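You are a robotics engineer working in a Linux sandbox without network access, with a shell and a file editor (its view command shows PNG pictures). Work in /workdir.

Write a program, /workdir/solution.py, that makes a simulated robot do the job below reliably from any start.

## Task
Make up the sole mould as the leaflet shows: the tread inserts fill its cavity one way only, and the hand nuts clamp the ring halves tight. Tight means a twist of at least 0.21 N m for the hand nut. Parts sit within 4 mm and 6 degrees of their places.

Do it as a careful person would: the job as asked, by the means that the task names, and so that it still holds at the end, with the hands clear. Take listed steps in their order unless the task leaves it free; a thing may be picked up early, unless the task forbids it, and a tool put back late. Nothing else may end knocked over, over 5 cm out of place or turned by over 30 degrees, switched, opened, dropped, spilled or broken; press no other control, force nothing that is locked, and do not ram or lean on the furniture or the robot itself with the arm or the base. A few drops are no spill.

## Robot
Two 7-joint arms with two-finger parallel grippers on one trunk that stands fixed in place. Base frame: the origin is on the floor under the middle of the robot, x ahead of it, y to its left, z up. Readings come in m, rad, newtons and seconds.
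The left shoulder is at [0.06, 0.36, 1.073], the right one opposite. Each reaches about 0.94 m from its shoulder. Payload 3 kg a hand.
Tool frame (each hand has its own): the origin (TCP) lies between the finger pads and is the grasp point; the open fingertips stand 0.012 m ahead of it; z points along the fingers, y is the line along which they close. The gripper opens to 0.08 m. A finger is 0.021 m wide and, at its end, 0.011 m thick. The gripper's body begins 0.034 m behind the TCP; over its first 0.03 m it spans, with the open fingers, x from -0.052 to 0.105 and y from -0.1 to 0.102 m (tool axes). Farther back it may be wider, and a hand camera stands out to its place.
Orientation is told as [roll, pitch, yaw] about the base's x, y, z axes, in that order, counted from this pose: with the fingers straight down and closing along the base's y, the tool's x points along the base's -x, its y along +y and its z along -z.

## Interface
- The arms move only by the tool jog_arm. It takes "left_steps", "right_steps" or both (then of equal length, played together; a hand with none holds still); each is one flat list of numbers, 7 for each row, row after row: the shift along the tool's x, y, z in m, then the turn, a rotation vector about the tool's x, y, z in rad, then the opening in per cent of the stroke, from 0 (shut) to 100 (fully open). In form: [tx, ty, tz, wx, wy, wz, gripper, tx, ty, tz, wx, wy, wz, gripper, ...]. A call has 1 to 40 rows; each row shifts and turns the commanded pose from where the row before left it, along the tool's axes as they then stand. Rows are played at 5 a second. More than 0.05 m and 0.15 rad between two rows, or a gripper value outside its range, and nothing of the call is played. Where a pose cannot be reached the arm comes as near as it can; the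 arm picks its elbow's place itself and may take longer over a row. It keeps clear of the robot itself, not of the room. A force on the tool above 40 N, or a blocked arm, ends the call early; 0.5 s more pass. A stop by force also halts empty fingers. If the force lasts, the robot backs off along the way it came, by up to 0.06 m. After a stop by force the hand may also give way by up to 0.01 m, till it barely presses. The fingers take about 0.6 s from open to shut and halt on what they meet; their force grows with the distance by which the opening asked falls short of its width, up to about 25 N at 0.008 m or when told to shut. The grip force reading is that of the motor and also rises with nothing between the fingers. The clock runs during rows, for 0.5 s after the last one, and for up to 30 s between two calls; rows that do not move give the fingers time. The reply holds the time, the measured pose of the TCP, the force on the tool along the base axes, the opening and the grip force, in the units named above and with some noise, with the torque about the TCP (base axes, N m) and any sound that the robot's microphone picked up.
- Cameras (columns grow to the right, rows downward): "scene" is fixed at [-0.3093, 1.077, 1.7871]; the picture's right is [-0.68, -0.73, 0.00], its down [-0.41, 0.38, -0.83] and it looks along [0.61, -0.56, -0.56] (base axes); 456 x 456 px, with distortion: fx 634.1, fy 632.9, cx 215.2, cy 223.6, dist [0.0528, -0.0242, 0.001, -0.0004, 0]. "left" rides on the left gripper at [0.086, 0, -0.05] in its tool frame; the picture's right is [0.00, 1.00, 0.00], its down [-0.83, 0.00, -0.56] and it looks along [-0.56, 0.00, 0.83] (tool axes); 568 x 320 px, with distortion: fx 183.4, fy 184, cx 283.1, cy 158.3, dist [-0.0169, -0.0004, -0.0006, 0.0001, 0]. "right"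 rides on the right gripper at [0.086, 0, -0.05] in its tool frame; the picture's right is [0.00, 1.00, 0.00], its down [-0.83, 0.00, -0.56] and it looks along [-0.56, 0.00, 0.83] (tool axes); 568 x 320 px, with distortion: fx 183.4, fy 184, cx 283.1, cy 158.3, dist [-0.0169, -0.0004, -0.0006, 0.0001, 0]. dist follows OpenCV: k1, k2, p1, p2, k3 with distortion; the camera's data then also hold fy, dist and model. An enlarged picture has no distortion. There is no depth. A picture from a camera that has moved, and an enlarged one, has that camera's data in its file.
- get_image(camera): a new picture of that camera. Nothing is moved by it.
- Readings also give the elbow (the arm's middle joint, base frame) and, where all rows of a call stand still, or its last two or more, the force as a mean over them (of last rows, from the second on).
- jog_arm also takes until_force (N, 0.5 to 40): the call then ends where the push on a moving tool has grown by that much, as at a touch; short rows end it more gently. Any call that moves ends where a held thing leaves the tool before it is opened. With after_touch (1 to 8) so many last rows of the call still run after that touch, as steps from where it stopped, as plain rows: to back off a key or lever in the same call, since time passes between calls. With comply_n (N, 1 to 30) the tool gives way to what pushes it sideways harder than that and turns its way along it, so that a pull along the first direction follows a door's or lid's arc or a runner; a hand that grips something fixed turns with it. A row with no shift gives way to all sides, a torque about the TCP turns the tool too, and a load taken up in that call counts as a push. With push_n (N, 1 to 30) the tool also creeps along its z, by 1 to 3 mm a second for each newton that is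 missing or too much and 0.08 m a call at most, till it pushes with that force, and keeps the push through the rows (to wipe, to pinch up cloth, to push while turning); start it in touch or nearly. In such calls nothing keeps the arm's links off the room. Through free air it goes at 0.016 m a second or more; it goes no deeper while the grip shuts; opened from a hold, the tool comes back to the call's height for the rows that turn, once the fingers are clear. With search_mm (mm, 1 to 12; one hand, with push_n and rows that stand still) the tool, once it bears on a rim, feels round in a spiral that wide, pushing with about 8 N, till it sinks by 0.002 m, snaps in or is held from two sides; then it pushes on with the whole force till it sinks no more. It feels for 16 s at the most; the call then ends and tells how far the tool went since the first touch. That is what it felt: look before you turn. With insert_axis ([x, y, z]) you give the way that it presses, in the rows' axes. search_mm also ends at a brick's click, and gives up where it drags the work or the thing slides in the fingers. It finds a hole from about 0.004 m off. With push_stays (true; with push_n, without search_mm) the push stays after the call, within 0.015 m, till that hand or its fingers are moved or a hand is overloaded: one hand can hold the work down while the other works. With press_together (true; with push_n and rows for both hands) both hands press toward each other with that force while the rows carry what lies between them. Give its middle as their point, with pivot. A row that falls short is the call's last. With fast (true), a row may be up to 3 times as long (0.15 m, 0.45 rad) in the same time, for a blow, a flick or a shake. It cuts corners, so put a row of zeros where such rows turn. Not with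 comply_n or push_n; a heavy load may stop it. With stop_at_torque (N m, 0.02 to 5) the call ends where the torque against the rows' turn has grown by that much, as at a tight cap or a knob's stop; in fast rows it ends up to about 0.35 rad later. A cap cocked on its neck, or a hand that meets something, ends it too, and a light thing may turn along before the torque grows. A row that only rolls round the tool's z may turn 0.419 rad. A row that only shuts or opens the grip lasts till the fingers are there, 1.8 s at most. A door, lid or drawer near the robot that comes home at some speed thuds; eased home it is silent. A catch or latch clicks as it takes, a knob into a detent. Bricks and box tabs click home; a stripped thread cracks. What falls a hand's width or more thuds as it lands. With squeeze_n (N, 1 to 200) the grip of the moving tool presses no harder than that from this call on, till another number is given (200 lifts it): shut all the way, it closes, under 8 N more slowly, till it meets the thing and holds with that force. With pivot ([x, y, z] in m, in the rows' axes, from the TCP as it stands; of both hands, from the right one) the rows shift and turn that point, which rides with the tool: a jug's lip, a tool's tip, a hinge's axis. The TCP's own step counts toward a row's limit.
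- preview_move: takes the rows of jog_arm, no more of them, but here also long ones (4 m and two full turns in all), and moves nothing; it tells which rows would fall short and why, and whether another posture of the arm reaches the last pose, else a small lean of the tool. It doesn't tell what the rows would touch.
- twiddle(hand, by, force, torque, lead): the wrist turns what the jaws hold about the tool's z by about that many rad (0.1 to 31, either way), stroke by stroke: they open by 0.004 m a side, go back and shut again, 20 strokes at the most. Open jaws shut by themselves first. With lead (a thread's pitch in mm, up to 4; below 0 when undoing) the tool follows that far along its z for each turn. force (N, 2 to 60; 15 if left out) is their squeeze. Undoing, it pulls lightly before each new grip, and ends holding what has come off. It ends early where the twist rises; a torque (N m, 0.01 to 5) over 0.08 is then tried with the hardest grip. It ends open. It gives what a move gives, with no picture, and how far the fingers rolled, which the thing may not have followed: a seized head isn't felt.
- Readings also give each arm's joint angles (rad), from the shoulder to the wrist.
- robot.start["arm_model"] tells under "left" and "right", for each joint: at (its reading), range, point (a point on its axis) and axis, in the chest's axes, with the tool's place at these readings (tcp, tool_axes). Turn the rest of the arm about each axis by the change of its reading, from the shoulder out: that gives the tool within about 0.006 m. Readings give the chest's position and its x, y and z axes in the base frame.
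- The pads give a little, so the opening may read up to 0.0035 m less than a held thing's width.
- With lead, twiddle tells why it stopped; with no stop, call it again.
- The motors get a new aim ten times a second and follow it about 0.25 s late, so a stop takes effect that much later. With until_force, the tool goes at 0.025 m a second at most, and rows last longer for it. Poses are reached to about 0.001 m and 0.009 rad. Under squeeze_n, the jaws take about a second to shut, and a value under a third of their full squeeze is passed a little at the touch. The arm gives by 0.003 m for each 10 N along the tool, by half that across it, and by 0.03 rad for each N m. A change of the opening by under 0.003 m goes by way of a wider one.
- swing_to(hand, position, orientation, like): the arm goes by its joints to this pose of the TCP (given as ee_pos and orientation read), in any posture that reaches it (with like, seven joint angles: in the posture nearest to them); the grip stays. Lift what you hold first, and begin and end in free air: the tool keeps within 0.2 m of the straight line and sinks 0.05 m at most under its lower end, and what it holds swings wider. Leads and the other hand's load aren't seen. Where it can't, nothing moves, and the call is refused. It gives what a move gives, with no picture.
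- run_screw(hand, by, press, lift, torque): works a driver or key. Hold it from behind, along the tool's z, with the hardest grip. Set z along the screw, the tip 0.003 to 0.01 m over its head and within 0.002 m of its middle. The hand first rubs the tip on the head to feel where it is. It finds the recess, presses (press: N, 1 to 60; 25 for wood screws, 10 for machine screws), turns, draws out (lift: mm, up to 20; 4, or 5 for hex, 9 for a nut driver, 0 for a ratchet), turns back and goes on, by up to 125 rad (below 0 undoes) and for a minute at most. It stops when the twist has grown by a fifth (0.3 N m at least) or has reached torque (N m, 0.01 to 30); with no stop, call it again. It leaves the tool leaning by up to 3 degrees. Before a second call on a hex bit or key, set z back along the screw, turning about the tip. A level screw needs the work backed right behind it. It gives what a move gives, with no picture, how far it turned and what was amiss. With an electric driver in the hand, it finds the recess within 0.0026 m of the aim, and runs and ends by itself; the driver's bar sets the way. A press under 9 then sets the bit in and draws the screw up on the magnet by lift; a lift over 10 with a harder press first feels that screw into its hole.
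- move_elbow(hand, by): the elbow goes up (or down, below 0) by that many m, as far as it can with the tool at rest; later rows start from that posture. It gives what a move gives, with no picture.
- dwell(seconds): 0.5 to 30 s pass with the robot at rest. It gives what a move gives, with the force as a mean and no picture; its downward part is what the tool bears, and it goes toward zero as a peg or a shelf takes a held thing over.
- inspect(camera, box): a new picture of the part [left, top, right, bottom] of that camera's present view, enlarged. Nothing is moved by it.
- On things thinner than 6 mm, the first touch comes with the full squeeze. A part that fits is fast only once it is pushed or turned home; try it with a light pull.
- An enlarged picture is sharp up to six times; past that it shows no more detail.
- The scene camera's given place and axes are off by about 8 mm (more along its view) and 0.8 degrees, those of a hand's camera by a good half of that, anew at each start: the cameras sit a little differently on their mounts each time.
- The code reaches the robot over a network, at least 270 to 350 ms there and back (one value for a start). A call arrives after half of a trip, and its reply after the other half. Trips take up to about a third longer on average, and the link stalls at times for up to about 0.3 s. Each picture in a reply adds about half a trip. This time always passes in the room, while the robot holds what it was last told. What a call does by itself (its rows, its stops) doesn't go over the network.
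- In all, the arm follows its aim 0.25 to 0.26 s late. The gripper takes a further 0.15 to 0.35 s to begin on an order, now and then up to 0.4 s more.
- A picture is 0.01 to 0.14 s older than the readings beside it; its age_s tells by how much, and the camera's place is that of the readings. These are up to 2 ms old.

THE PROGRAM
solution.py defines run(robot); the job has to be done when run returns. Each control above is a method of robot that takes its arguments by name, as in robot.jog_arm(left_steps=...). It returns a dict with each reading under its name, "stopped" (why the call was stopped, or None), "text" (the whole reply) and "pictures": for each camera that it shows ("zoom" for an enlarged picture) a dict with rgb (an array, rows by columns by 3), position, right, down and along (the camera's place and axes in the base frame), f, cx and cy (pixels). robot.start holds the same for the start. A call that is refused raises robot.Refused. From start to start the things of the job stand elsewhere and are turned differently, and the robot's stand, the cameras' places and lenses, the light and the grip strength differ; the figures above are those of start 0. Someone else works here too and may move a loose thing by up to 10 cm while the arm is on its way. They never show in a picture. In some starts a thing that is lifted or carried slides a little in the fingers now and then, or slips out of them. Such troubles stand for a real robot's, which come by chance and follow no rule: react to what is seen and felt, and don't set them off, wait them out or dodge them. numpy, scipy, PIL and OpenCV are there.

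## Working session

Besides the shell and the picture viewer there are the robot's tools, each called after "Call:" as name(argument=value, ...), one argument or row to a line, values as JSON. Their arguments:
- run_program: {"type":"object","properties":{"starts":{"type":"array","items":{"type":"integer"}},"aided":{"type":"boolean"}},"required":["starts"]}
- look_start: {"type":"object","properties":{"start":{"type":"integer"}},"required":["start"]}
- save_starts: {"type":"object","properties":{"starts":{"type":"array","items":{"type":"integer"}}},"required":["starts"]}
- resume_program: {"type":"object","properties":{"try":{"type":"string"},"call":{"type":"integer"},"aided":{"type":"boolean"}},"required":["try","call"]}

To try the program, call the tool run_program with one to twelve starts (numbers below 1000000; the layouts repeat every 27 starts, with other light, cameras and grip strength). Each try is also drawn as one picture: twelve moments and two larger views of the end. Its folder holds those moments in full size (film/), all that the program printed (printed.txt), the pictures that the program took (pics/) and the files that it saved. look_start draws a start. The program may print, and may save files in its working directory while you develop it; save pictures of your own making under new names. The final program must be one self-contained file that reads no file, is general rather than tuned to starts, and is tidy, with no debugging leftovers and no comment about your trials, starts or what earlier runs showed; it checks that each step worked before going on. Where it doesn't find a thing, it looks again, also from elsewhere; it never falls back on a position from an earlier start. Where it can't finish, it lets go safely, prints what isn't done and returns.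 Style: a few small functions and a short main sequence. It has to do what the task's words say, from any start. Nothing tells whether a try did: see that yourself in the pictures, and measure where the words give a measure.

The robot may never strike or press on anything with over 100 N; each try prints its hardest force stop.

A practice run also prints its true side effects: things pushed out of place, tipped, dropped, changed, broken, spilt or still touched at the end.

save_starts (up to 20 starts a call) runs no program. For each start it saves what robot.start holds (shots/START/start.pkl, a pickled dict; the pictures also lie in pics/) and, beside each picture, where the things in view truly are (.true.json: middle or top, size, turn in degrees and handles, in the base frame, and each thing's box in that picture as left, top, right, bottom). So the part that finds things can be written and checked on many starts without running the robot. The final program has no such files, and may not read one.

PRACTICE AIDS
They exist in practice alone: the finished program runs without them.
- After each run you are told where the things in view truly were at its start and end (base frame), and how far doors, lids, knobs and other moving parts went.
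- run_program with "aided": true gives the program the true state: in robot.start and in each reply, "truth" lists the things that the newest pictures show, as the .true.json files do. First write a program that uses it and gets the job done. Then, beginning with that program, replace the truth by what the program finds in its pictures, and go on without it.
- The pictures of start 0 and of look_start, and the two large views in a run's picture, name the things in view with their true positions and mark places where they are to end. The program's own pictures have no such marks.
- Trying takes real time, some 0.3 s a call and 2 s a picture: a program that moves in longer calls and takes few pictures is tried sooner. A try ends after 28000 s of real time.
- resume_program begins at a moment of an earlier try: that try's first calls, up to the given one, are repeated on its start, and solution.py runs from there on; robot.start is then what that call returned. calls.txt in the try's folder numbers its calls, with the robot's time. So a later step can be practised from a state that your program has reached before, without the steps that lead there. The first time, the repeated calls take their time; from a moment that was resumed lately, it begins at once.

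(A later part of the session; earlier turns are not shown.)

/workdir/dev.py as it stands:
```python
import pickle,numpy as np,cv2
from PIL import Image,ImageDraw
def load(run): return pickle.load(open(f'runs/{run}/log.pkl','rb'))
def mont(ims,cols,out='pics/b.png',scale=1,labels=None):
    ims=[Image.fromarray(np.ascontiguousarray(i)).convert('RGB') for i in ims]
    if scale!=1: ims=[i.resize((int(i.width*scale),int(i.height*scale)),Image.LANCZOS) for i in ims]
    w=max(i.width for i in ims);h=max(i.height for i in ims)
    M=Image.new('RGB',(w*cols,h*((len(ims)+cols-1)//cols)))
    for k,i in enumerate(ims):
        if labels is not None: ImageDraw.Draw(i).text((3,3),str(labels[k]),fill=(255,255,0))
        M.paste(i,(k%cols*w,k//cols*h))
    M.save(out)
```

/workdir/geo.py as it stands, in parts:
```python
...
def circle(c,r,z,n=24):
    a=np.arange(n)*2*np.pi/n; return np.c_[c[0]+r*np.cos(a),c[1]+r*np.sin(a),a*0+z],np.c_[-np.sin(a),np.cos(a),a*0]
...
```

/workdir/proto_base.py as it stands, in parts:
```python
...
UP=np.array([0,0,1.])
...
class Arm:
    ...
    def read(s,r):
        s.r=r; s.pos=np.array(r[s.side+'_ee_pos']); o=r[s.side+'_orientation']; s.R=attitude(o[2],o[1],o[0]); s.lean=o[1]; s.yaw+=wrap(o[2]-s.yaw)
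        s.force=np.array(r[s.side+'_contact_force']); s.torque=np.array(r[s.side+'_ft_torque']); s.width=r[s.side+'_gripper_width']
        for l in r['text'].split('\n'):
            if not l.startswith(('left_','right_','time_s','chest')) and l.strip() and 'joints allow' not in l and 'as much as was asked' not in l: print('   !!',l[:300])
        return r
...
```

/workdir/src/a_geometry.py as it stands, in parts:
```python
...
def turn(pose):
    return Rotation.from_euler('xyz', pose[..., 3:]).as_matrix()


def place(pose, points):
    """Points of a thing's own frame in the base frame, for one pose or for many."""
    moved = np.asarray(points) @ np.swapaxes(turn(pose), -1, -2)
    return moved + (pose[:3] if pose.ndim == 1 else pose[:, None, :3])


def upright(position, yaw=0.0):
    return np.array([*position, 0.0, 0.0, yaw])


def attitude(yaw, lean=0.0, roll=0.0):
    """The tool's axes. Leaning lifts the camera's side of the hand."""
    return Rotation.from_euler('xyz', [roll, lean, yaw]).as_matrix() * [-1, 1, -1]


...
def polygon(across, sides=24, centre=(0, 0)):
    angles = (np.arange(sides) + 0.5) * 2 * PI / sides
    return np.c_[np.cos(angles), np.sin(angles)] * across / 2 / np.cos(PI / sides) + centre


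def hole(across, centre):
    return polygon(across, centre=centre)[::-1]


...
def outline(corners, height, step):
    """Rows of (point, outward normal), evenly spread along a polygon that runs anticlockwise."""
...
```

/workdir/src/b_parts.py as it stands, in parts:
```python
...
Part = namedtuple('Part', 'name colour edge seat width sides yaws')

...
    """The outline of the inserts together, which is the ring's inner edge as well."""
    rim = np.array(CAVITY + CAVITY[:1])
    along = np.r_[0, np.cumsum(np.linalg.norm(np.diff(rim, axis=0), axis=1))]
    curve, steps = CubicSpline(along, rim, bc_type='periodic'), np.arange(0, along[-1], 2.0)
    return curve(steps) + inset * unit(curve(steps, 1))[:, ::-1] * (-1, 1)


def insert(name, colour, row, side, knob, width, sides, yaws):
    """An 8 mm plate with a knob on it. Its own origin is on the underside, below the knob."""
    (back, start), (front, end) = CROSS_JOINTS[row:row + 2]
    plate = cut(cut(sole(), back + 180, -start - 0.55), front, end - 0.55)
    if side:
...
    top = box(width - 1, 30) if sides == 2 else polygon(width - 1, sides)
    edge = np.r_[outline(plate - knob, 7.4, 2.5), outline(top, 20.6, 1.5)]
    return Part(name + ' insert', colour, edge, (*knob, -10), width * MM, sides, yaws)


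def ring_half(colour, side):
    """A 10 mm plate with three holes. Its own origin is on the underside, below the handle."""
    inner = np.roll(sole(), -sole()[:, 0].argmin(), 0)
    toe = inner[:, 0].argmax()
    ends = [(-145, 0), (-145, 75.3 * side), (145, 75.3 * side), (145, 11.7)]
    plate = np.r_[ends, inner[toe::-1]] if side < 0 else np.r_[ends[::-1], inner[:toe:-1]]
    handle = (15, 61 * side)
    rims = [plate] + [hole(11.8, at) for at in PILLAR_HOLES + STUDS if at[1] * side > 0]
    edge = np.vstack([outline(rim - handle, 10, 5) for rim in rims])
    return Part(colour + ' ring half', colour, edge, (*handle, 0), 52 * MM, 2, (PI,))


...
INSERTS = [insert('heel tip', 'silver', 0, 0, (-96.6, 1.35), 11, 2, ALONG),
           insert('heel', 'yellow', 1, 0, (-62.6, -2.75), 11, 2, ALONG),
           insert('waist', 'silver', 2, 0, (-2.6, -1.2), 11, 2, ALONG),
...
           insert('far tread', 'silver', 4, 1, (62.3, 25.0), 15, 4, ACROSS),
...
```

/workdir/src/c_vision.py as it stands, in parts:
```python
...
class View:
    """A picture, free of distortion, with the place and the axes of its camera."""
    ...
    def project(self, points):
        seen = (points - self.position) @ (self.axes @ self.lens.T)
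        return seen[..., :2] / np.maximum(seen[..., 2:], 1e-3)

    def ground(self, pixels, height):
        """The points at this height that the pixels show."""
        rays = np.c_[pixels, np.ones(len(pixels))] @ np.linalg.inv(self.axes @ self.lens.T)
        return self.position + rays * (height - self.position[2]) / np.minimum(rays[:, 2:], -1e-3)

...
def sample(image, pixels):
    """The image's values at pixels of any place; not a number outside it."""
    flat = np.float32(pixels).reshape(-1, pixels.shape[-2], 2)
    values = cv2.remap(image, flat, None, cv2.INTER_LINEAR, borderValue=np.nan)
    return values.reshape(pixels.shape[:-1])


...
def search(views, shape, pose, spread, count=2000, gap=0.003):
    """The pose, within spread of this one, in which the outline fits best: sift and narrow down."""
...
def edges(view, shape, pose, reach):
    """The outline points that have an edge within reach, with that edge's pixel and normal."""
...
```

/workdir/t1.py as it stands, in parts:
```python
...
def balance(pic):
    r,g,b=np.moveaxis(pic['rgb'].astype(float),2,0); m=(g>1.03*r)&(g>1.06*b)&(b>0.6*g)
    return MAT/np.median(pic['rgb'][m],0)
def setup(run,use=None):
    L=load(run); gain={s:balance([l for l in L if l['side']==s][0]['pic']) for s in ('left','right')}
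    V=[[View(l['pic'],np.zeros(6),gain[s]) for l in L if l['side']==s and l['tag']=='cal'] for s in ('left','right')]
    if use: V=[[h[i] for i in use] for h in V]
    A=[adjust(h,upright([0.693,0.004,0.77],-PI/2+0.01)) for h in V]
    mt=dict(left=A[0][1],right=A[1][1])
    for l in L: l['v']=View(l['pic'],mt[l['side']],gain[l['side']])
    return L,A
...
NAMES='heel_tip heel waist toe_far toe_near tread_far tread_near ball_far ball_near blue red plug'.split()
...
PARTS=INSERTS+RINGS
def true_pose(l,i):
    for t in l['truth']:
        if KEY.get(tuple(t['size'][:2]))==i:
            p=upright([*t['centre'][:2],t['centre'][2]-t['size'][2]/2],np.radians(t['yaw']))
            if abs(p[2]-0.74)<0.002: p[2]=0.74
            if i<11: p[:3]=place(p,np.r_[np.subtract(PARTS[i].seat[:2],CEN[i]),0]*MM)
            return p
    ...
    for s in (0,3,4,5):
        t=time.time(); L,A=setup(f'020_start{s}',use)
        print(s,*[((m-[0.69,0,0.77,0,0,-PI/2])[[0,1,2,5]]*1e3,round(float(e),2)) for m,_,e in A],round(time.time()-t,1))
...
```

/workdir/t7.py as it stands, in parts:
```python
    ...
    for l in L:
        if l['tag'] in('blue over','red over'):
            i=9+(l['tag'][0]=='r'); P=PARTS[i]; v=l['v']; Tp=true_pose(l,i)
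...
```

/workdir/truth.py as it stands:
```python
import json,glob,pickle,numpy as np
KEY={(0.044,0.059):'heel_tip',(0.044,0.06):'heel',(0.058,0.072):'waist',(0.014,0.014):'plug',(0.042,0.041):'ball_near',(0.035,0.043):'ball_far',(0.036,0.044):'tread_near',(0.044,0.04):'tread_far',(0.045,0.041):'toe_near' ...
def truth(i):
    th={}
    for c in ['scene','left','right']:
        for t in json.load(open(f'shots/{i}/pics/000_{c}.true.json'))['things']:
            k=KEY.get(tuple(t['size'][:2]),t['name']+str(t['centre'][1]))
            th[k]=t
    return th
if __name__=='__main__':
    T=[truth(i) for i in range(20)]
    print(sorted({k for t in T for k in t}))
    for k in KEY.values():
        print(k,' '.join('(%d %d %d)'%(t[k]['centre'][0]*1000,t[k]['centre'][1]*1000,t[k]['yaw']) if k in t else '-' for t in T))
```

View /workdir/pics/b.png

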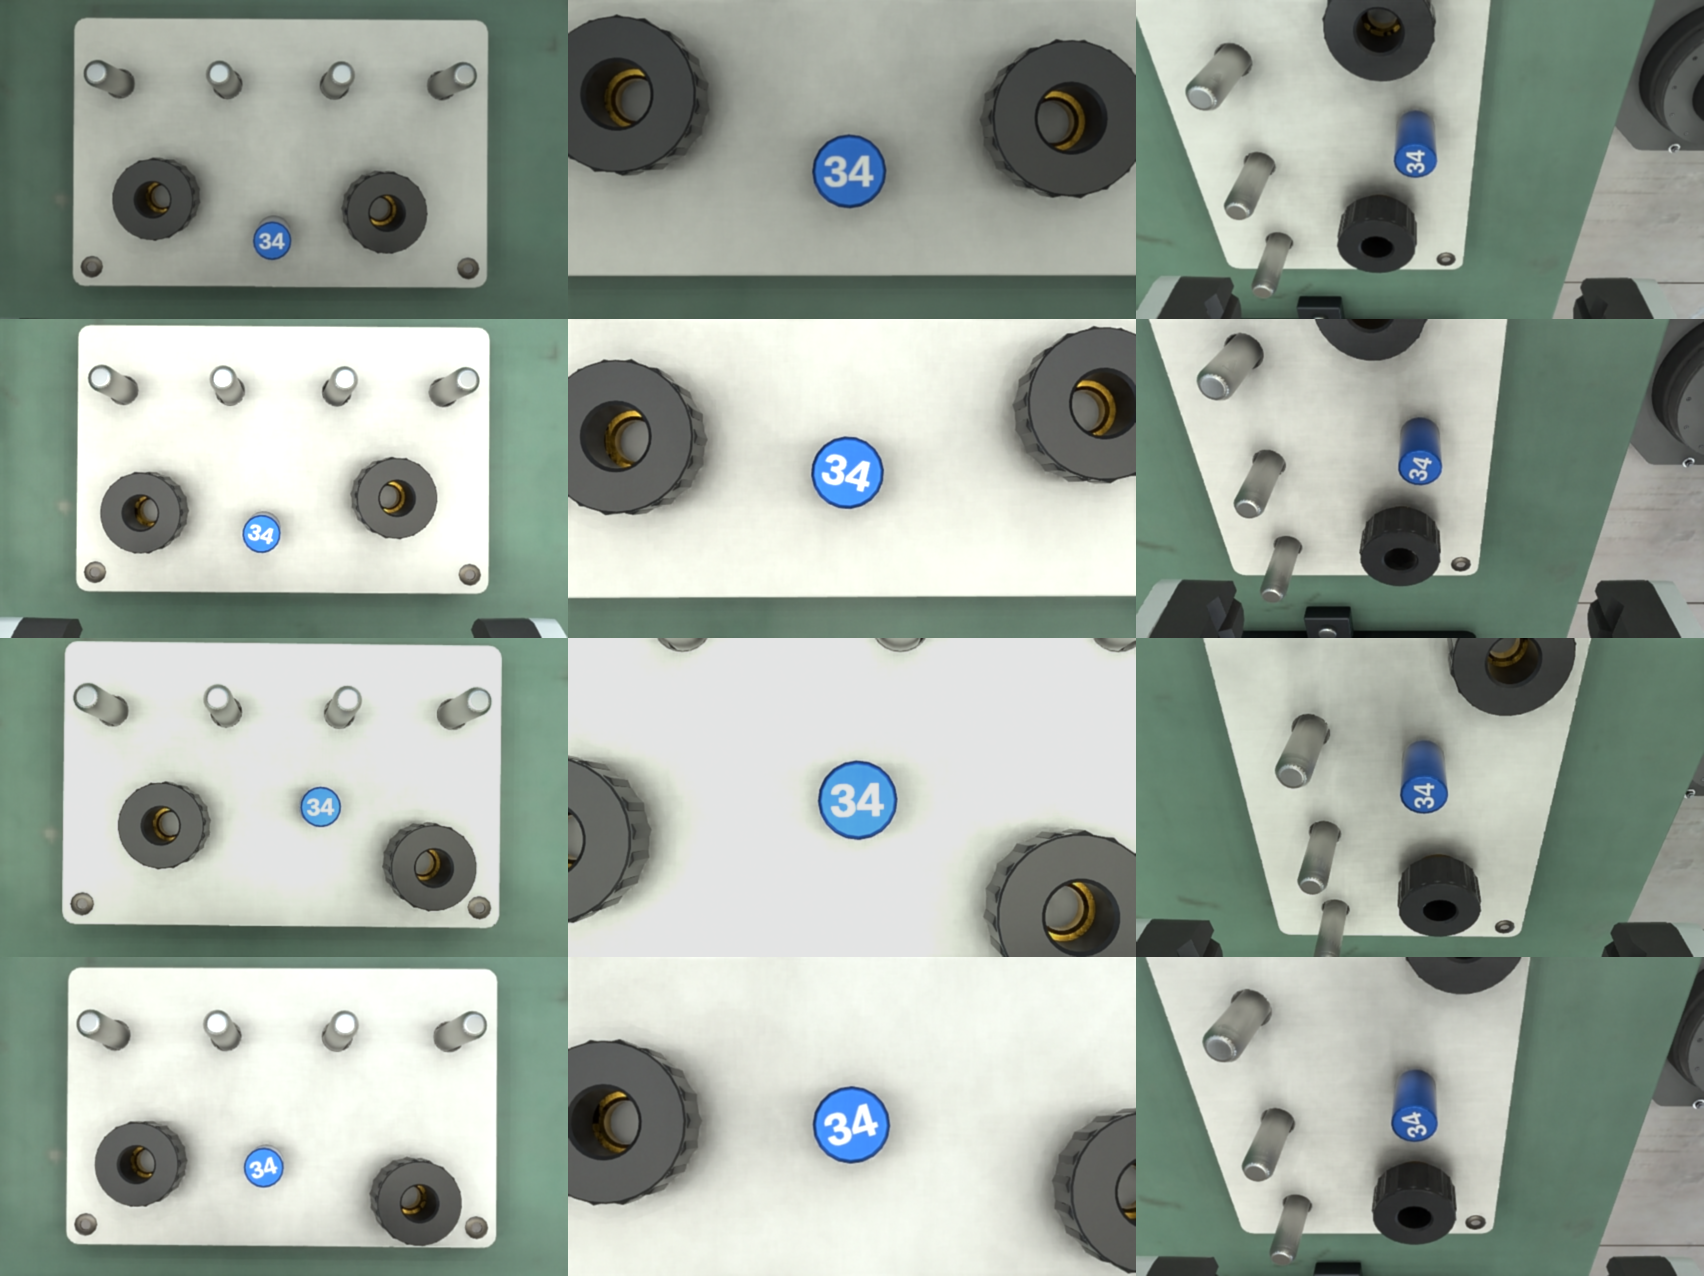

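```bash
cd /workdir && cat > t8.py <<'EOF'
from t1 import *
IM=np.full((900,1600,3),255,np.uint8); px=lambda g:np.int32(np.round(g*[5,-5]+[800,450]))
for s in (0,3,4,5):
    L,A=setup(f'020_start{s}',[1,2,3,4,6,7])
    M=load(f'017_start{s}') if s!=5 else []
    for l in L+M:
        if l['tag'] in('blue over','red over','blue hover','red hover','blue lift','red lift'):
            i=9+(l['tag'][0]=='r'); P=PARTS[i]; Tp=true_pose(l,i)
            v=l.get('v') or View(l['pic'],A[i-9][1],balance(M[0]['pic']))
            p=search([v],P,Tp,[.004,.004,0,0,0,.02],400); p,q=fit([v],P,p,(0,1,2,5)); print(l['tag'],round(q,2),(p-Tp)[[0,1,2,5]]*1e3,end=' | ')
            Q,u,nn=edges(v,P,p,0.004); g=((v.ground(u,Q[:,2:]+p[2])-p[:3])@turn(p)*1e3)[:,:2]+P.seat[:2]+[0,(i-9.5)*10]
            for c in px(g): cv2.circle(IM,tuple(map(int,c)),2,dict(over=(255,0,0),hover=(0,0,255),lift=(0,160,0))[l['tag'].split()[1]],-1)
    print()
for i in (9,10):
    P=PARTS[i]
    for c in px(P.edge[:,:2]*1e3+P.seat[:2]+[0,(i-9.5)*10]): cv2.drawMarker(IM,tuple(map(int,c)),(0,0,0),cv2.MARKER_TILTED_CROSS,7)
mont([IM],1)
EOF
python3 t8.py
```

```text
blue over 0.75 [ 1.17  1.58 -0.24 -4.11] | red over 0.53 [  0.16   0.28  -0.01 -11.01] | blue over 0.68 [ 1.31  1.69  0.05 -4.47] | blue hover 0.63 [ 1.08  1.53  0.54 -1.43] | blue lift 0.62 [2.15 0.42 0.01 0.14] | red over 0.58 [  0.06  -0.23   0.18 -11.74] | red hover 0.58 [ -0.6   -0.82  -0.06 -11.21] | red lift 0.57 [ 0.55  0.47 -0.45 -1.6 ] | 
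blue over 0.6 [ 0.72  0.37 -0.55  0.71] | red over 0.49 [0.09 0.53 1.15 6.96] | blue over 0.62 [1.46 1.32 0.02 3.1 ] | blue hover 0.59 [ 1.35  0.21  1.27 -1.73] | blue lift 0.63 [1.39 2.79 0.57 2.15] | red over 0.54 [ 0.05  0.25 -0.62  5.91] | red hover 0.61 [-0.25  0.11  1.13  6.07] | red lift 0.64 [ 0.95 -1.73  0.32 -2.65] | 
blue over 0.57 [-1.71 -0.97 -2.12  0.92] | red over 0.5 [ 1.   -0.37  1.29  9.28] | blue over 0.58 [-0.78 -0.46  1.19 -1.3 ] | blue hover 0.55 [-0.29 -0.42  0.45 -1.08] | blue lift 0.52 [ 0.14 -0.33  0.43 -2.44] | red over 0.57 [-0.2   0.18  0.69  8.4 ] | red hover 0.59 [-0.26 -0.51  1.21  8.76] | red lift 0.51 [ 0.2  -0.9  -0.18  2.45] | 
blue over 0.64 [-0.16  0.41 -0.5  -8.76] | red over 0.51 [-2.23  1.94 -0.87  7.07] | 
```

View /workdir/pics/b.png

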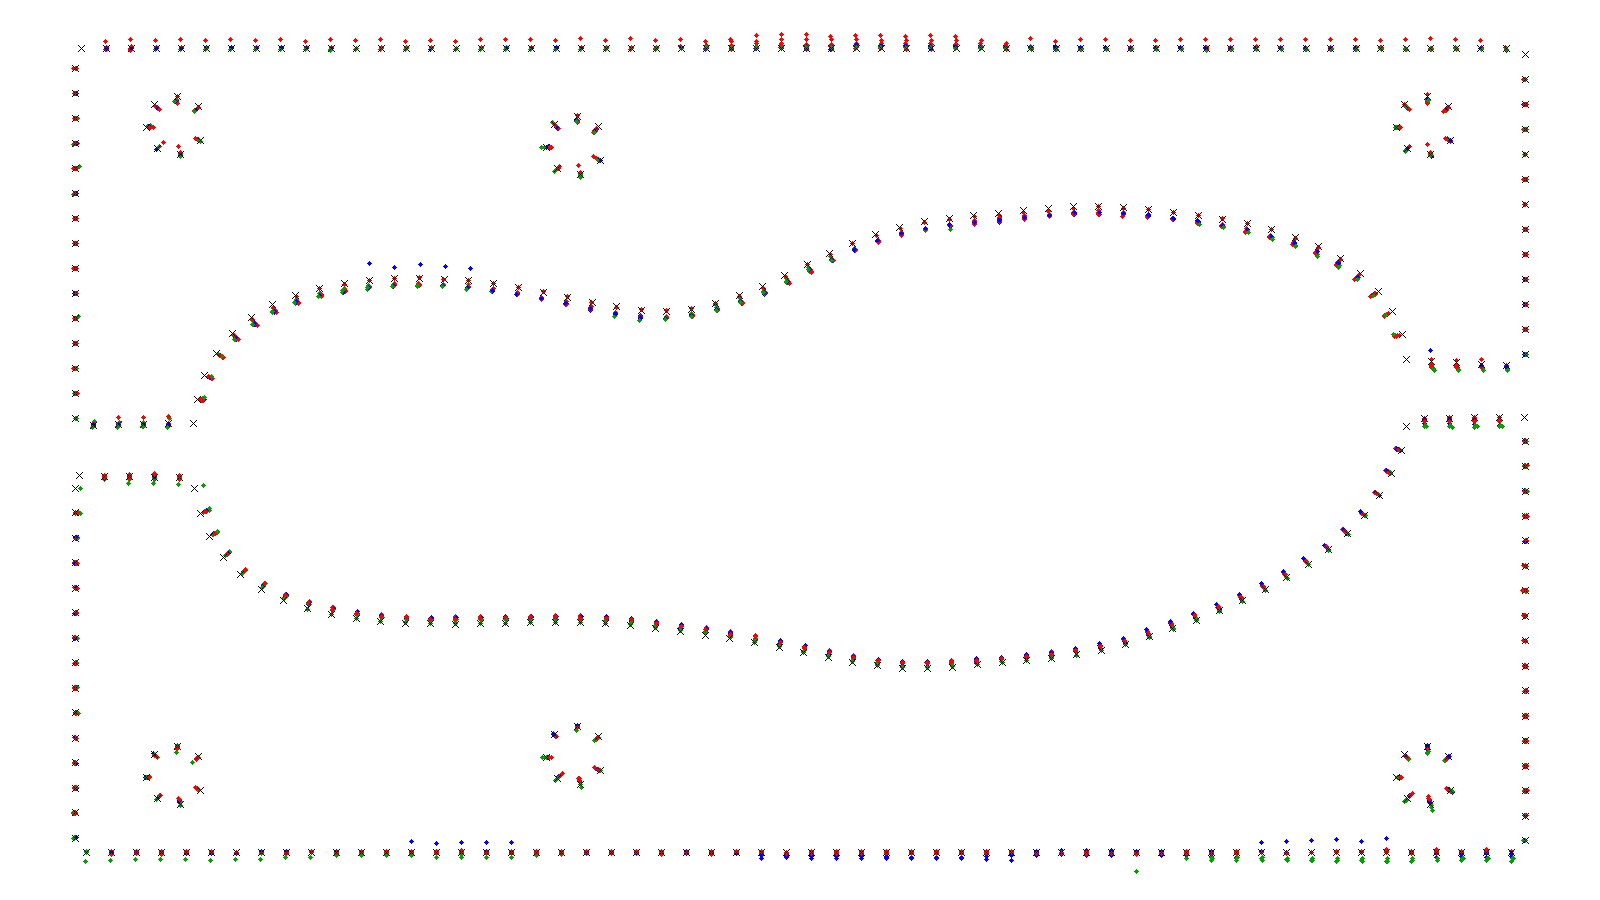

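```bash
cd /workdir && python3 - <<'EOF'
s=open('src/b_parts.py').read()
s=s.replace("def sole(inset=1.9):\n    \"\"\"The outline of the inserts together, which is the ring's inner edge as well.\"\"\"","def sole(inset):\n    \"\"\"The cavity's outline, drawn in by inset.\"\"\"")
s=s.replace("cut(cut(sole(), ","cut(cut(sole(1.9), ").replace("inner = np.roll(sole(), -sole()[:, 0].argmin(), 0)","inner = sole(2.6)\n    inner = np.roll(inner, -inner[:, 0].argmin(), 0)").replace("hole(11.8, at)","hole(11.2, at)")
open('src/b_parts.py','w').write(s)
EOF
cat > t9.py <<'EOF'
from t1 import *
from truth import truth
def stretch(p,yaw,lean,sign):
    z=attitude(yaw,lean)[:,2]; d=p-0.207*z-[0.06,0.36*sign,1.073]; a=d@z
    return np.hypot(a,np.linalg.norm(d-a*z)-0.088)
for i,sign in ((9,1),(10,-1)):
    out=[]
    for s in range(20):
        T=truth(s).get(NAMES[i])
        if not T: out.append('-'); continue
        p=true_pose(dict(truth=[T]),i); g=p[:3]+UP*0.028; y=p[5]+PI/2+PI
        l=next((l for l in np.arange(0.3,1,0.05) if stretch(g,y,l,sign)<0.714),9); out.append('%d:%.2f(%d)'%(s,l,stretch(g,y,0.6,sign)*1e3))
    print(NAMES[i],*out)
for i in range(9):
    out=[]
    for s in range(20):
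        T=truth(s).get(NAMES[i])
        if not T: out.append('-'); continue
        p=true_pose(dict(truth=[T]),i); g=p[:3]+UP*0.021; n=INSERTS[i].sides
        l=next((l for l in np.arange(0,1,0.05) if any(stretch(g,p[5]+PI/2+2*PI*k/n,l,1)<0.714 for k in range(n))),9); out.append('%.2f'%l)
    print(NAMES[i],*out)
EOF
python3 t9.py
```

```text
blue 0:0.55(708) 1:0.75(722) 2:0.30(679) 3:0.40(690) 4:0.50(704) 5:0.60(712) 6:0.45(698) 7:0.30(664) 8:0.65(717) 9:0.65(715) 10:0.55(708) 11:0.35(686) 12:0.80(723) 13:0.65(717) 14:0.30(660) 15:0.35(688) 16:0.45(695) 17:0.50(704) 18:0.35(689) 19:0.30(657)
red 0:0.30(627) 1:0.65(715) 2:0.30(662) 3:0.40(692) 4:0.30(670) 5:0.65(714) 6:0.30(628) 7:0.30(640) 8:0.30(653) 9:0.35(684) 10:0.30(571) 11:0.30(599) 12:0.30(662) 13:0.30(631) 14:0.30(665) 15:0.50(701) 16:0.30(627) 17:0.30(668) 18:0.30(604) 19:0.30(647)
heel_tip 0.00 0.00 0.00 0.00 0.00 0.00 0.00 0.00 0.00 0.00 0.00 0.00 0.00 0.00 0.00 0.00 0.00 0.00 0.00 0.00
heel 0.00 0.00 0.00 0.00 0.00 0.00 0.00 0.25 0.20 0.00 0.00 0.00 0.05 0.00 0.00 0.00 0.00 0.00 0.10 0.00
waist 0.00 0.00 0.00 0.00 0.00 0.00 0.00 0.00 0.00 0.00 0.00 0.00 0.00 0.00 0.00 0.00 0.00 0.00 0.00 0.00
toe_far 0.00 0.00 0.00 0.00 0.00 0.00 0.00 0.00 0.00 0.00 0.00 0.00 0.00 0.00 0.00 0.00 0.00 0.00 0.00 0.00
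toe_near 0.00 0.00 0.00 0.00 0.00 0.00 0.00 0.00 0.00 0.00 0.00 0.00 0.00 0.00 0.00 0.00 0.00 0.00 0.00 0.00
tread_far 0.20 0.00 0.30 0.00 0.00 0.00 0.30 0.00 0.00 0.00 0.10 0.00 0.00 0.35 0.00 0.00 0.00 9.00 0.00 0.05
tread_near 0.00 0.00 0.00 0.00 0.00 0.00 0.00 0.00 0.00 0.00 0.00 0.00 0.00 0.00 0.00 0.00 0.00 0.00 0.00 0.00
ball_far 0.00 0.00 0.00 0.00 0.00 0.00 0.00 0.00 0.00 0.00 0.00 0.00 0.00 0.00 0.00 0.00 0.00 0.00 0.00 0.00
ball_near 0.20 0.55 0.10 0.00 0.15 0.05 0.00 0.00 0.10 0.05 0.35 0.00 0.35 0.60 0.00 0.00 0.00 0.00 0.40 0.00
```

```bash
cd /workdir && cat >> src/b_parts.py <<'EOF'
EOF
python3 - <<'EOF'
s=open('src/b_parts.py').read()
s=s.rstrip()+'''
PLUG = Part('size plug', 'blue', outline(polygon(13.4), 21.6, 1), None, 13 * MM, 24, (PI / 2,))
PILLAR = Part('guide pillar', 'silver', outline(polygon(8), 38, 1), None, 9 * MM, 24, (PI,))
NUT = Part('hand nut', 'black', np.r_[outline(polygon(29.4), 20, 2), outline(polygon(13), 20, 1)], None, 29 * MM, 24, (PI / 2,))


'''
open('src/b_parts.py','w').write(s)
EOF
cat > t10.py <<'EOF'
from t1 import *
def text_angle(v,p):
    g=np.mgrid[-6:6:0.2,-6:6:0.2].reshape(2,-1).T; g=g[np.hypot(*g.T)<5.8]
    t=sample(v.rgb[...,0].copy(),v.project(place(upright(p[:3]),np.c_[g,np.full(len(g),22)]*MM))[None])[0]
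    w=g[t>(t.max()+np.median(t))/2]; c=np.cov(w.T); return np.degrees(0.5*np.arctan2(2*c[0,1],c[0,0]-c[1,1]))
for s in (0,3,4,5):
    L,A=setup(f'020_start{s}',[1,2,3,4,6,7]); M=load(f'017_start{s}') if s!=5 else []
    gain={k:balance([l for l in L if l['side']==k][0]['pic']) for k in ('left','right')}; print('\nSTART',s); k=0
    for l in L+M:
        a=A[l['side']=='right']; v=View(l['pic'],a[1],gain[l['side']]); n=l['tag'].split(); off=a[0][:3]-[0.69,0,0.77]
        if n[-1] not in('hover','after','top'): continue
        if n[0]=='plug':
            T=true_pose(l,11); p=search([v],PLUG,T,[.006,.006,0,0,0,0],400); p,q=fit([v],PLUG,p,(0,1)); print(l['tag'],(p[:2]-T[:2]-off[:2])*1e3,round(q,2),'ang %.1f'%((text_angle(v,p)-np.degrees(T[5])+90)%180-90),end=' | ')
        if n[0] in('pillar','nut'):
            P=PILLAR if n[0]=='pillar' else NUT
            T=upright(l['pos']-UP*(0.093 if P is PILLAR else 0.081)); T[2]=0.756 if P is NUT else 0.744 if n[1]=='hover' else 0.754
            p=search([v],P,T,[.006,.006,0,0,0,0],400); p,q=fit([v],P,p,(0,1)); print(l['tag'],'L%.1f'%np.arccos(-l['R'][2,2]),(p[:2]-T[:2])*1e3,round(q,2),end=' | ')
        if n[-1]=='after' and n[0] in NAMES[:11]:
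            i=NAMES.index(n[0]); P=PARTS[i]; T=upright(place(a[0],np.array(P.seat)*MM),a[0][5])
            p=search([v],P,T,[.005,.005,0,0,0,.1],600,0.002); p,q=fit([v],P,p); p2,q2=fit([v],P,p,range(6)); print(n[0],((p-T)[:2]*1e3).round(1),'%.2f'%q,'z%.1f t%.1f'%((p2-T)[2]*1e3,np.degrees(np.hypot(*p2[3:5]))),end=' | ')
EOF
python3 t10.py
```

```text
START 0
plug top [ 1.01 -1.25] 1.0 ang 1.2 | plug hover [-0.15 -2.42] 0.95 ang -0.9 | heel_tip [0.9 1.3] 0.88 z-1.3 t2.0 | heel [1.5 0.3] 0.87 z-1.6 t1.8 | waist [-0.1 -1.5] 0.86 z-2.2 t2.5 | toe_far [0.8 0.5] 0.74 z-0.4 t1.3 | toe_near [-0.7  1.2] 0.75 z-0.2 t5.5 | tread_far [1.2 1.2] 0.85 z-1.8 t2.0 | tread_near [-0.4  0.5] 0.84 z-2.3 t2.1 | ball_near [0.3 2.8] 0.70 z-2.6 t2.3 | plug hover [-0.45 -1.64] 1.0 ang 0.3 | plug after [-0.08 -1.47] 0.9 ang -0.1 | pillar hover L0.4 [ 0.36 -6.2 ] 0.0 | pillar after L0.3 [-0.33  2.04] 0.92 | pillar hover L0.0 [-2.38  6.88] 0.0 | pillar after L0.0 [-0.69  3.2 ] 0.92 | pillar hover L0.0 [-3.8  -3.46] 0.0 | pillar after L0.0 [0.25 0.06] 0.96 | pillar hover L0.0 [-0.71  4.42] 0.0 | pillar after L0.0 [4.2  3.34] 0.88 | blue [ 0.4 -0.4] 0.84 z0.6 t0.4 | red [1.8 0.3] 0.82 z-0.4 t1.1 | nut hover L0.0 [ 2.93 -3.13] 0.0 | nut hover L0.0 [-1.67 -1.67] 0.66 | 
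START 3
plug top [ 0.24 -1.67] 1.0 ang 0.7 | plug hover [-0.65 -0.39] 0.95 ang 0.1 | heel [0.  4.6] 0.85 z-1.8 t1.9 | waist [0.7 1.8] 0.86 z-1.3 t2.4 | toe_near [ 1.4 -0.3] 0.74 z-0.6 t4.6 | tread_far [ 1.5 -0.6] 0.77 z-0.2 t0.9 | tread_near [ 0.8 -1.2] 0.80 z-1.7 t2.0 | ball_far [ 0.6 -1.2] 0.86 z-2.0 t2.2 | ball_near [ 1.6 -1. ] 0.74 z-1.6 t0.6 | plug hover [-0.63 -2.63] 0.95 ang 0.8 | plug after [ 0.16 -0.4 ] 0.95 ang -0.5 | pillar hover L0.3 [7.54 0.74] 0.0 | pillar after L0.3 [1.96 0.45] 0.76 | pillar hover L0.0 [-6.58  6.53] 0.0 | pillar after L0.0 [1.12 0.27] 0.96 | pillar hover L0.0 [-1.06 -5.96] 0.0 | pillar after L0.0 [2.37 1.06] 0.88 | pillar hover L0.0 [-2.67  6.32] 0.0 | pillar after L0.0 [ 4.45 -2.64] 0.0 | blue [0.2 0.3] 0.84 z-0.3 t0.3 | red [ 1.7 -1.2] 0.58 z1.1 t0.2 | nut hover L0.0 [-0.8  -3.63] 0.84 | nut hover L0.0 [ 1.08 -2.49] 0.7 | 
START 4
plug top [-1.07 -0.51] 1.0 ang -0.8 | plug hover [ 0.82 -0.71] 0.95 ang 0.0 | heel_tip [-0.5  0.5] 0.89 z-0.7 t1.6 | heel [-2.5  2.7] 0.87 z-1.2 t1.9 | waist [1.2 3.3] 0.85 z-0.8 t1.8 | toe_far [1.7 2.1] 0.73 z-1.6 t5.1 | toe_near [0.6 1.7] 0.72 z-0.4 t4.9 | tread_far [-0.  -0.6] 0.83 z-1.4 t1.8 | tread_near [ 1.7 -1. ] 0.86 z0.4 t2.6 | ball_far [2.1 2.1] 0.67 z-1.6 t2.9 | ball_near [1.3 0.2] 0.71 z-2.8 t2.2 | plug hover [ 0.19 -2.9 ] 0.93 ang -0.3 | plug after [1.04 0.01] 0.95 ang -0.8 | pillar hover L0.3 [ 0.51 -8.44] 0.0 | pillar after L0.3 [-0.41  0.69] 0.76 | pillar hover L0.0 [-3.79  5.28] 0.0 | pillar after L0.0 [1.54 0.24] 0.92 | pillar hover L0.0 [6.25 5.15] 0.0 | pillar after L0.0 [2.89 0.35] 0.88 | pillar hover L0.0 [1.55 3.57] 0.0 | pillar after L0.0 [6.05 0.26] 0.0 | blue [ 0.9 -1.4] 0.82 z1.0 t0.8 | red [1.2 0.1] 0.82 z-0.2 t0.4 | nut hover L0.0 [ 1.55 -2.96] 0.84 | nut hover L0.0 [0.64 0.44] 0.8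 | 
START 5
plug top [ 0.33 -0.85] 1.0 ang 0.6 | plug hover [1.07 1.61] 0.95 ang -0.3 | 
```

```bash
cd /workdir && ls && cat src/a_geometry.py src/b_parts.py
```

```text
base.py
cal1.npy
dev.py
geo.py
layout.pkl
lint.py
m1.py
m1b.py
m2.py
mg.npy
mont.py
old
p1.py
p2.py
p3.py
p4.py
p5.py
p6.py
pics
proto_base.py
runlog.txt
runs
shapes.pkl
shots
solution.py
src
start0
t1.py
t10.py
t2.py
t3.py
t4.py
t5.py
t6.py
t7.py
t8.py
t9.py
truth.py
"""Make up the sole mould in the leaflet's order: inserts, size plug, pillars, ring halves, nuts.

Lengths are in metres, except in the tables of the parts' drawings, which are in millimetres.
A pose is (x, y, z, roll, pitch, yaw) in the base frame.
"""
from collections import namedtuple

import cv2
import numpy as np
from scipy.interpolate import CubicSpline
from scipy.optimize import least_squares
from scipy.spatial.transform import Rotation

PI = np.pi
MM = 1e-3
UP = np.array([0.0, 0.0, 1.0])


# ---------------------------------------------------------------- geometry

def wrap(angle):
    return (angle + PI) % (2 * PI) - PI


def unit(vectors):
    return vectors / np.linalg.norm(vectors, axis=-1, keepdims=True)


def turn(pose):
    return Rotation.from_euler('xyz', pose[..., 3:]).as_matrix()


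def place(pose, points):
    """Points of a thing's own frame in the base frame, for one pose or for many."""
    moved = np.asarray(points) @ np.swapaxes(turn(pose), -1, -2)
    return moved + (pose[:3] if pose.ndim == 1 else pose[:, None, :3])


def upright(position, yaw=0.0):
    return np.array([*position, 0.0, 0.0, yaw])


def attitude(yaw, lean=0.0, roll=0.0):
    """The tool's axes. Leaning lifts the camera's side of the hand."""
    return Rotation.from_euler('xyz', [roll, lean, yaw]).as_matrix() * [-1, 1, -1]


def box(length, width):
    return np.array([(1, 1), (-1, 1), (-1, -1), (1, -1)]) * (length / 2, width / 2)


def polygon(across, sides=24, centre=(0, 0)):
    angles = (np.arange(sides) + 0.5) * 2 * PI / sides
    return np.c_[np.cos(angles), np.sin(angles)] * across / 2 / np.cos(PI / sides) + centre


def hole(across, centre):
    return polygon(across, centre=centre)[::-1]


def cut(corners, degrees, offset):
    """What is left of a polygon behind the line with this normal and offset."""
    depth = offset - corners @ (np.cos(np.radians(degrees)), np.sin(np.radians(degrees)))
    kept = []
    for p, q, a, b in zip(corners, np.roll(corners, -1, 0), depth, np.roll(depth, -1)):
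        kept += [p] * int(a >= 0) + ([p + (q - p) * a / (a - b)] if a * b < 0 else [])
    return np.array(kept)


def outline(corners, height, step):
    """Rows of (point, outward normal), evenly spread along a polygon that runs anticlockwise."""
    sides = np.roll(corners, -1, 0) - corners
    lengths = np.linalg.norm(sides, axis=1)
    ends = np.cumsum(lengths)
    along = np.arange(step / 2, ends[-1], step)
    i = np.searchsorted(ends, along)
    x, y = unit(sides[i]).T
    points = corners[i] + np.c_[x, y] * (along - ends[i] + lengths[i])[:, None]
    return np.c_[np.c_[points, 0 * x + height] * MM, y, -x, 0 * x]


# ---------------------------------------------------------------- the parts' drawings
# The mould's frame: origin in the middle of its top, x from heel to toe, y away from the robot.

CAVITY = [(-123.2, -0.6), (-113.7, -20.9), (-89.9, -30.4), (-67.8, -31.6), (-33.2, -32.0),
          (-22.7, -33.4), (-10.3, -35.2), (22.6, -40.5), (39.6, -39.4), (58.8, -37.2),
          (75.5, -32.3), (119.2, -2.0), (123.2, 13.3), (116.6, 28.6), (74.7, 44.5), (60.3, 45.7),
          (39.3, 44.3), (18.1, 41.2), (2.8, 35.1), (-22.4, 25.1), (-51.9, 28.7), (-68.4, 31.0),
          (-91.1, 30.3), (-113.5, 21.1)]
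CROSS_JOINTS = [(0, -200), (-7.84, -80.3), (8.08, -43.31), (-5.54, 8.22), (5.81, 44.17),
                (-6.53, 80.16), (0, 200)]           # normal and offset of each joint between inserts
LONG_JOINT = (96.36, -1.81)
PILLAR_HOLES = [(-125, 60), (-125, -60), (125, 60), (125, -60)]
STUDS = [(-45, 56), (-45, -56)]
PLUG_HOLE = (-25.6, -0.1, 8)                        # from the foot of the waist insert's knob
MOULD_SIZE = (330, 163.5)
MOULD_HEIGHT = 0.030
BENCH_HEIGHT = 0.74                                 # nominal: the mould's pictures refine it

# A tone weighs red, green and blue so that a thing is brighter than what lies round it.
TONES = dict(silver=(2, -1, 0), yellow=(2, -1, 0), blue=(-1, 0, 1.5), red=(1.5, -1, 0),
             black=(0, -1, 0))
Shape = namedtuple('Shape', 'colour edge')
Part = namedtuple('Part', 'name colour edge seat width sides yaws')


def sole(inset):
    """The cavity's outline, drawn in by inset."""
    rim = np.array(CAVITY + CAVITY[:1])
    along = np.r_[0, np.cumsum(np.linalg.norm(np.diff(rim, axis=0), axis=1))]
    curve, steps = CubicSpline(along, rim, bc_type='periodic'), np.arange(0, along[-1], 2.0)
    return curve(steps) + inset * unit(curve(steps, 1))[:, ::-1] * (-1, 1)


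def insert(name, colour, row, side, knob, width, sides, yaws):
    """An 8 mm plate with a knob on it. Its own origin is on the underside, below the knob."""
    (back, start), (front, end) = CROSS_JOINTS[row:row + 2]
    plate = cut(cut(sole(1.9), back + 180, -start - 0.55), front, end - 0.55)
    if side:
        plate = cut(plate, LONG_JOINT[0] + 90 * (1 + side), -side * LONG_JOINT[1] - 0.55)
    top = box(width - 1, 30) if sides == 2 else polygon(width - 1, sides)
    edge = np.r_[outline(plate - knob, 7.4, 2.5), outline(top, 20.6, 1.5)]
    return Part(name + ' insert', colour, edge, (*knob, -10), width * MM, sides, yaws)


def ring_half(colour, side):
    """A 10 mm plate with three holes. Its own origin is on the underside, below the handle."""
    inner = sole(2.6)
    inner = np.roll(inner, -inner[:, 0].argmin(), 0)
    toe = inner[:, 0].argmax()
    ends = [(-145, 0), (-145, 75.3 * side), (145, 75.3 * side), (145, 11.7)]
    plate = np.r_[ends, inner[toe::-1]] if side < 0 else np.r_[ends[::-1], inner[:toe:-1]]
    handle = (15, 61 * side)
    rims = [plate] + [hole(11.2, at) for at in PILLAR_HOLES + STUDS if at[1] * side > 0]
    edge = np.vstack([outline(rim - handle, 10, 5) for rim in rims])
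    return Part(colour + ' ring half', colour, edge, (*handle, 0), 52 * MM, 2, (PI,))


MOULD = Shape('black', outline(box(*MOULD_SIZE), -2, 5))
ALONG, ACROSS = (0, PI), (-PI / 2,)                 # tool yaws that leave the fingers room at a seat
INSERTS = [insert('heel tip', 'silver', 0, 0, (-96.6, 1.35), 11, 2, ALONG),
           insert('heel', 'yellow', 1, 0, (-62.6, -2.75), 11, 2, ALONG),
           insert('waist', 'silver', 2, 0, (-2.6, -1.2), 11, 2, ALONG),
           insert('far toe', 'yellow', 5, 1, (97.4, 21.6), 15, 6, ALONG),
           insert('near toe', 'silver', 5, -1, (95.0, -5.2), 15, 6, ALONG),
           insert('far tread', 'silver', 4, 1, (62.3, 25.0), 15, 4, ACROSS),
           insert('near tread', 'yellow', 4, -1, (62.5, -14.1), 15, 4, ACROSS),
           insert('far ball', 'yellow', 3, 1, (26.1, 20.3), 16, 24, ACROSS),
           insert('near ball', 'silver', 3, -1, (26.65, -19.2), 16, 24, ACROSS)]
RINGS = [ring_half('blue', -1), ring_half('red', 1)]
PLUG = Part('size plug', 'blue', outline(polygon(13.4), 21.6, 1), None, 13 * MM, 24, (PI / 2,))
PILLAR = Part('guide pillar', 'silver', outline(polygon(8), 38, 1), None, 9 * MM, 24, (PI,))
NUT = Part('hand nut', 'black', np.r_[outline(polygon(29.4), 20, 2), outline(polygon(13), 20, 1)], None, 29 * MM, 24, (PI / 2,))
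```

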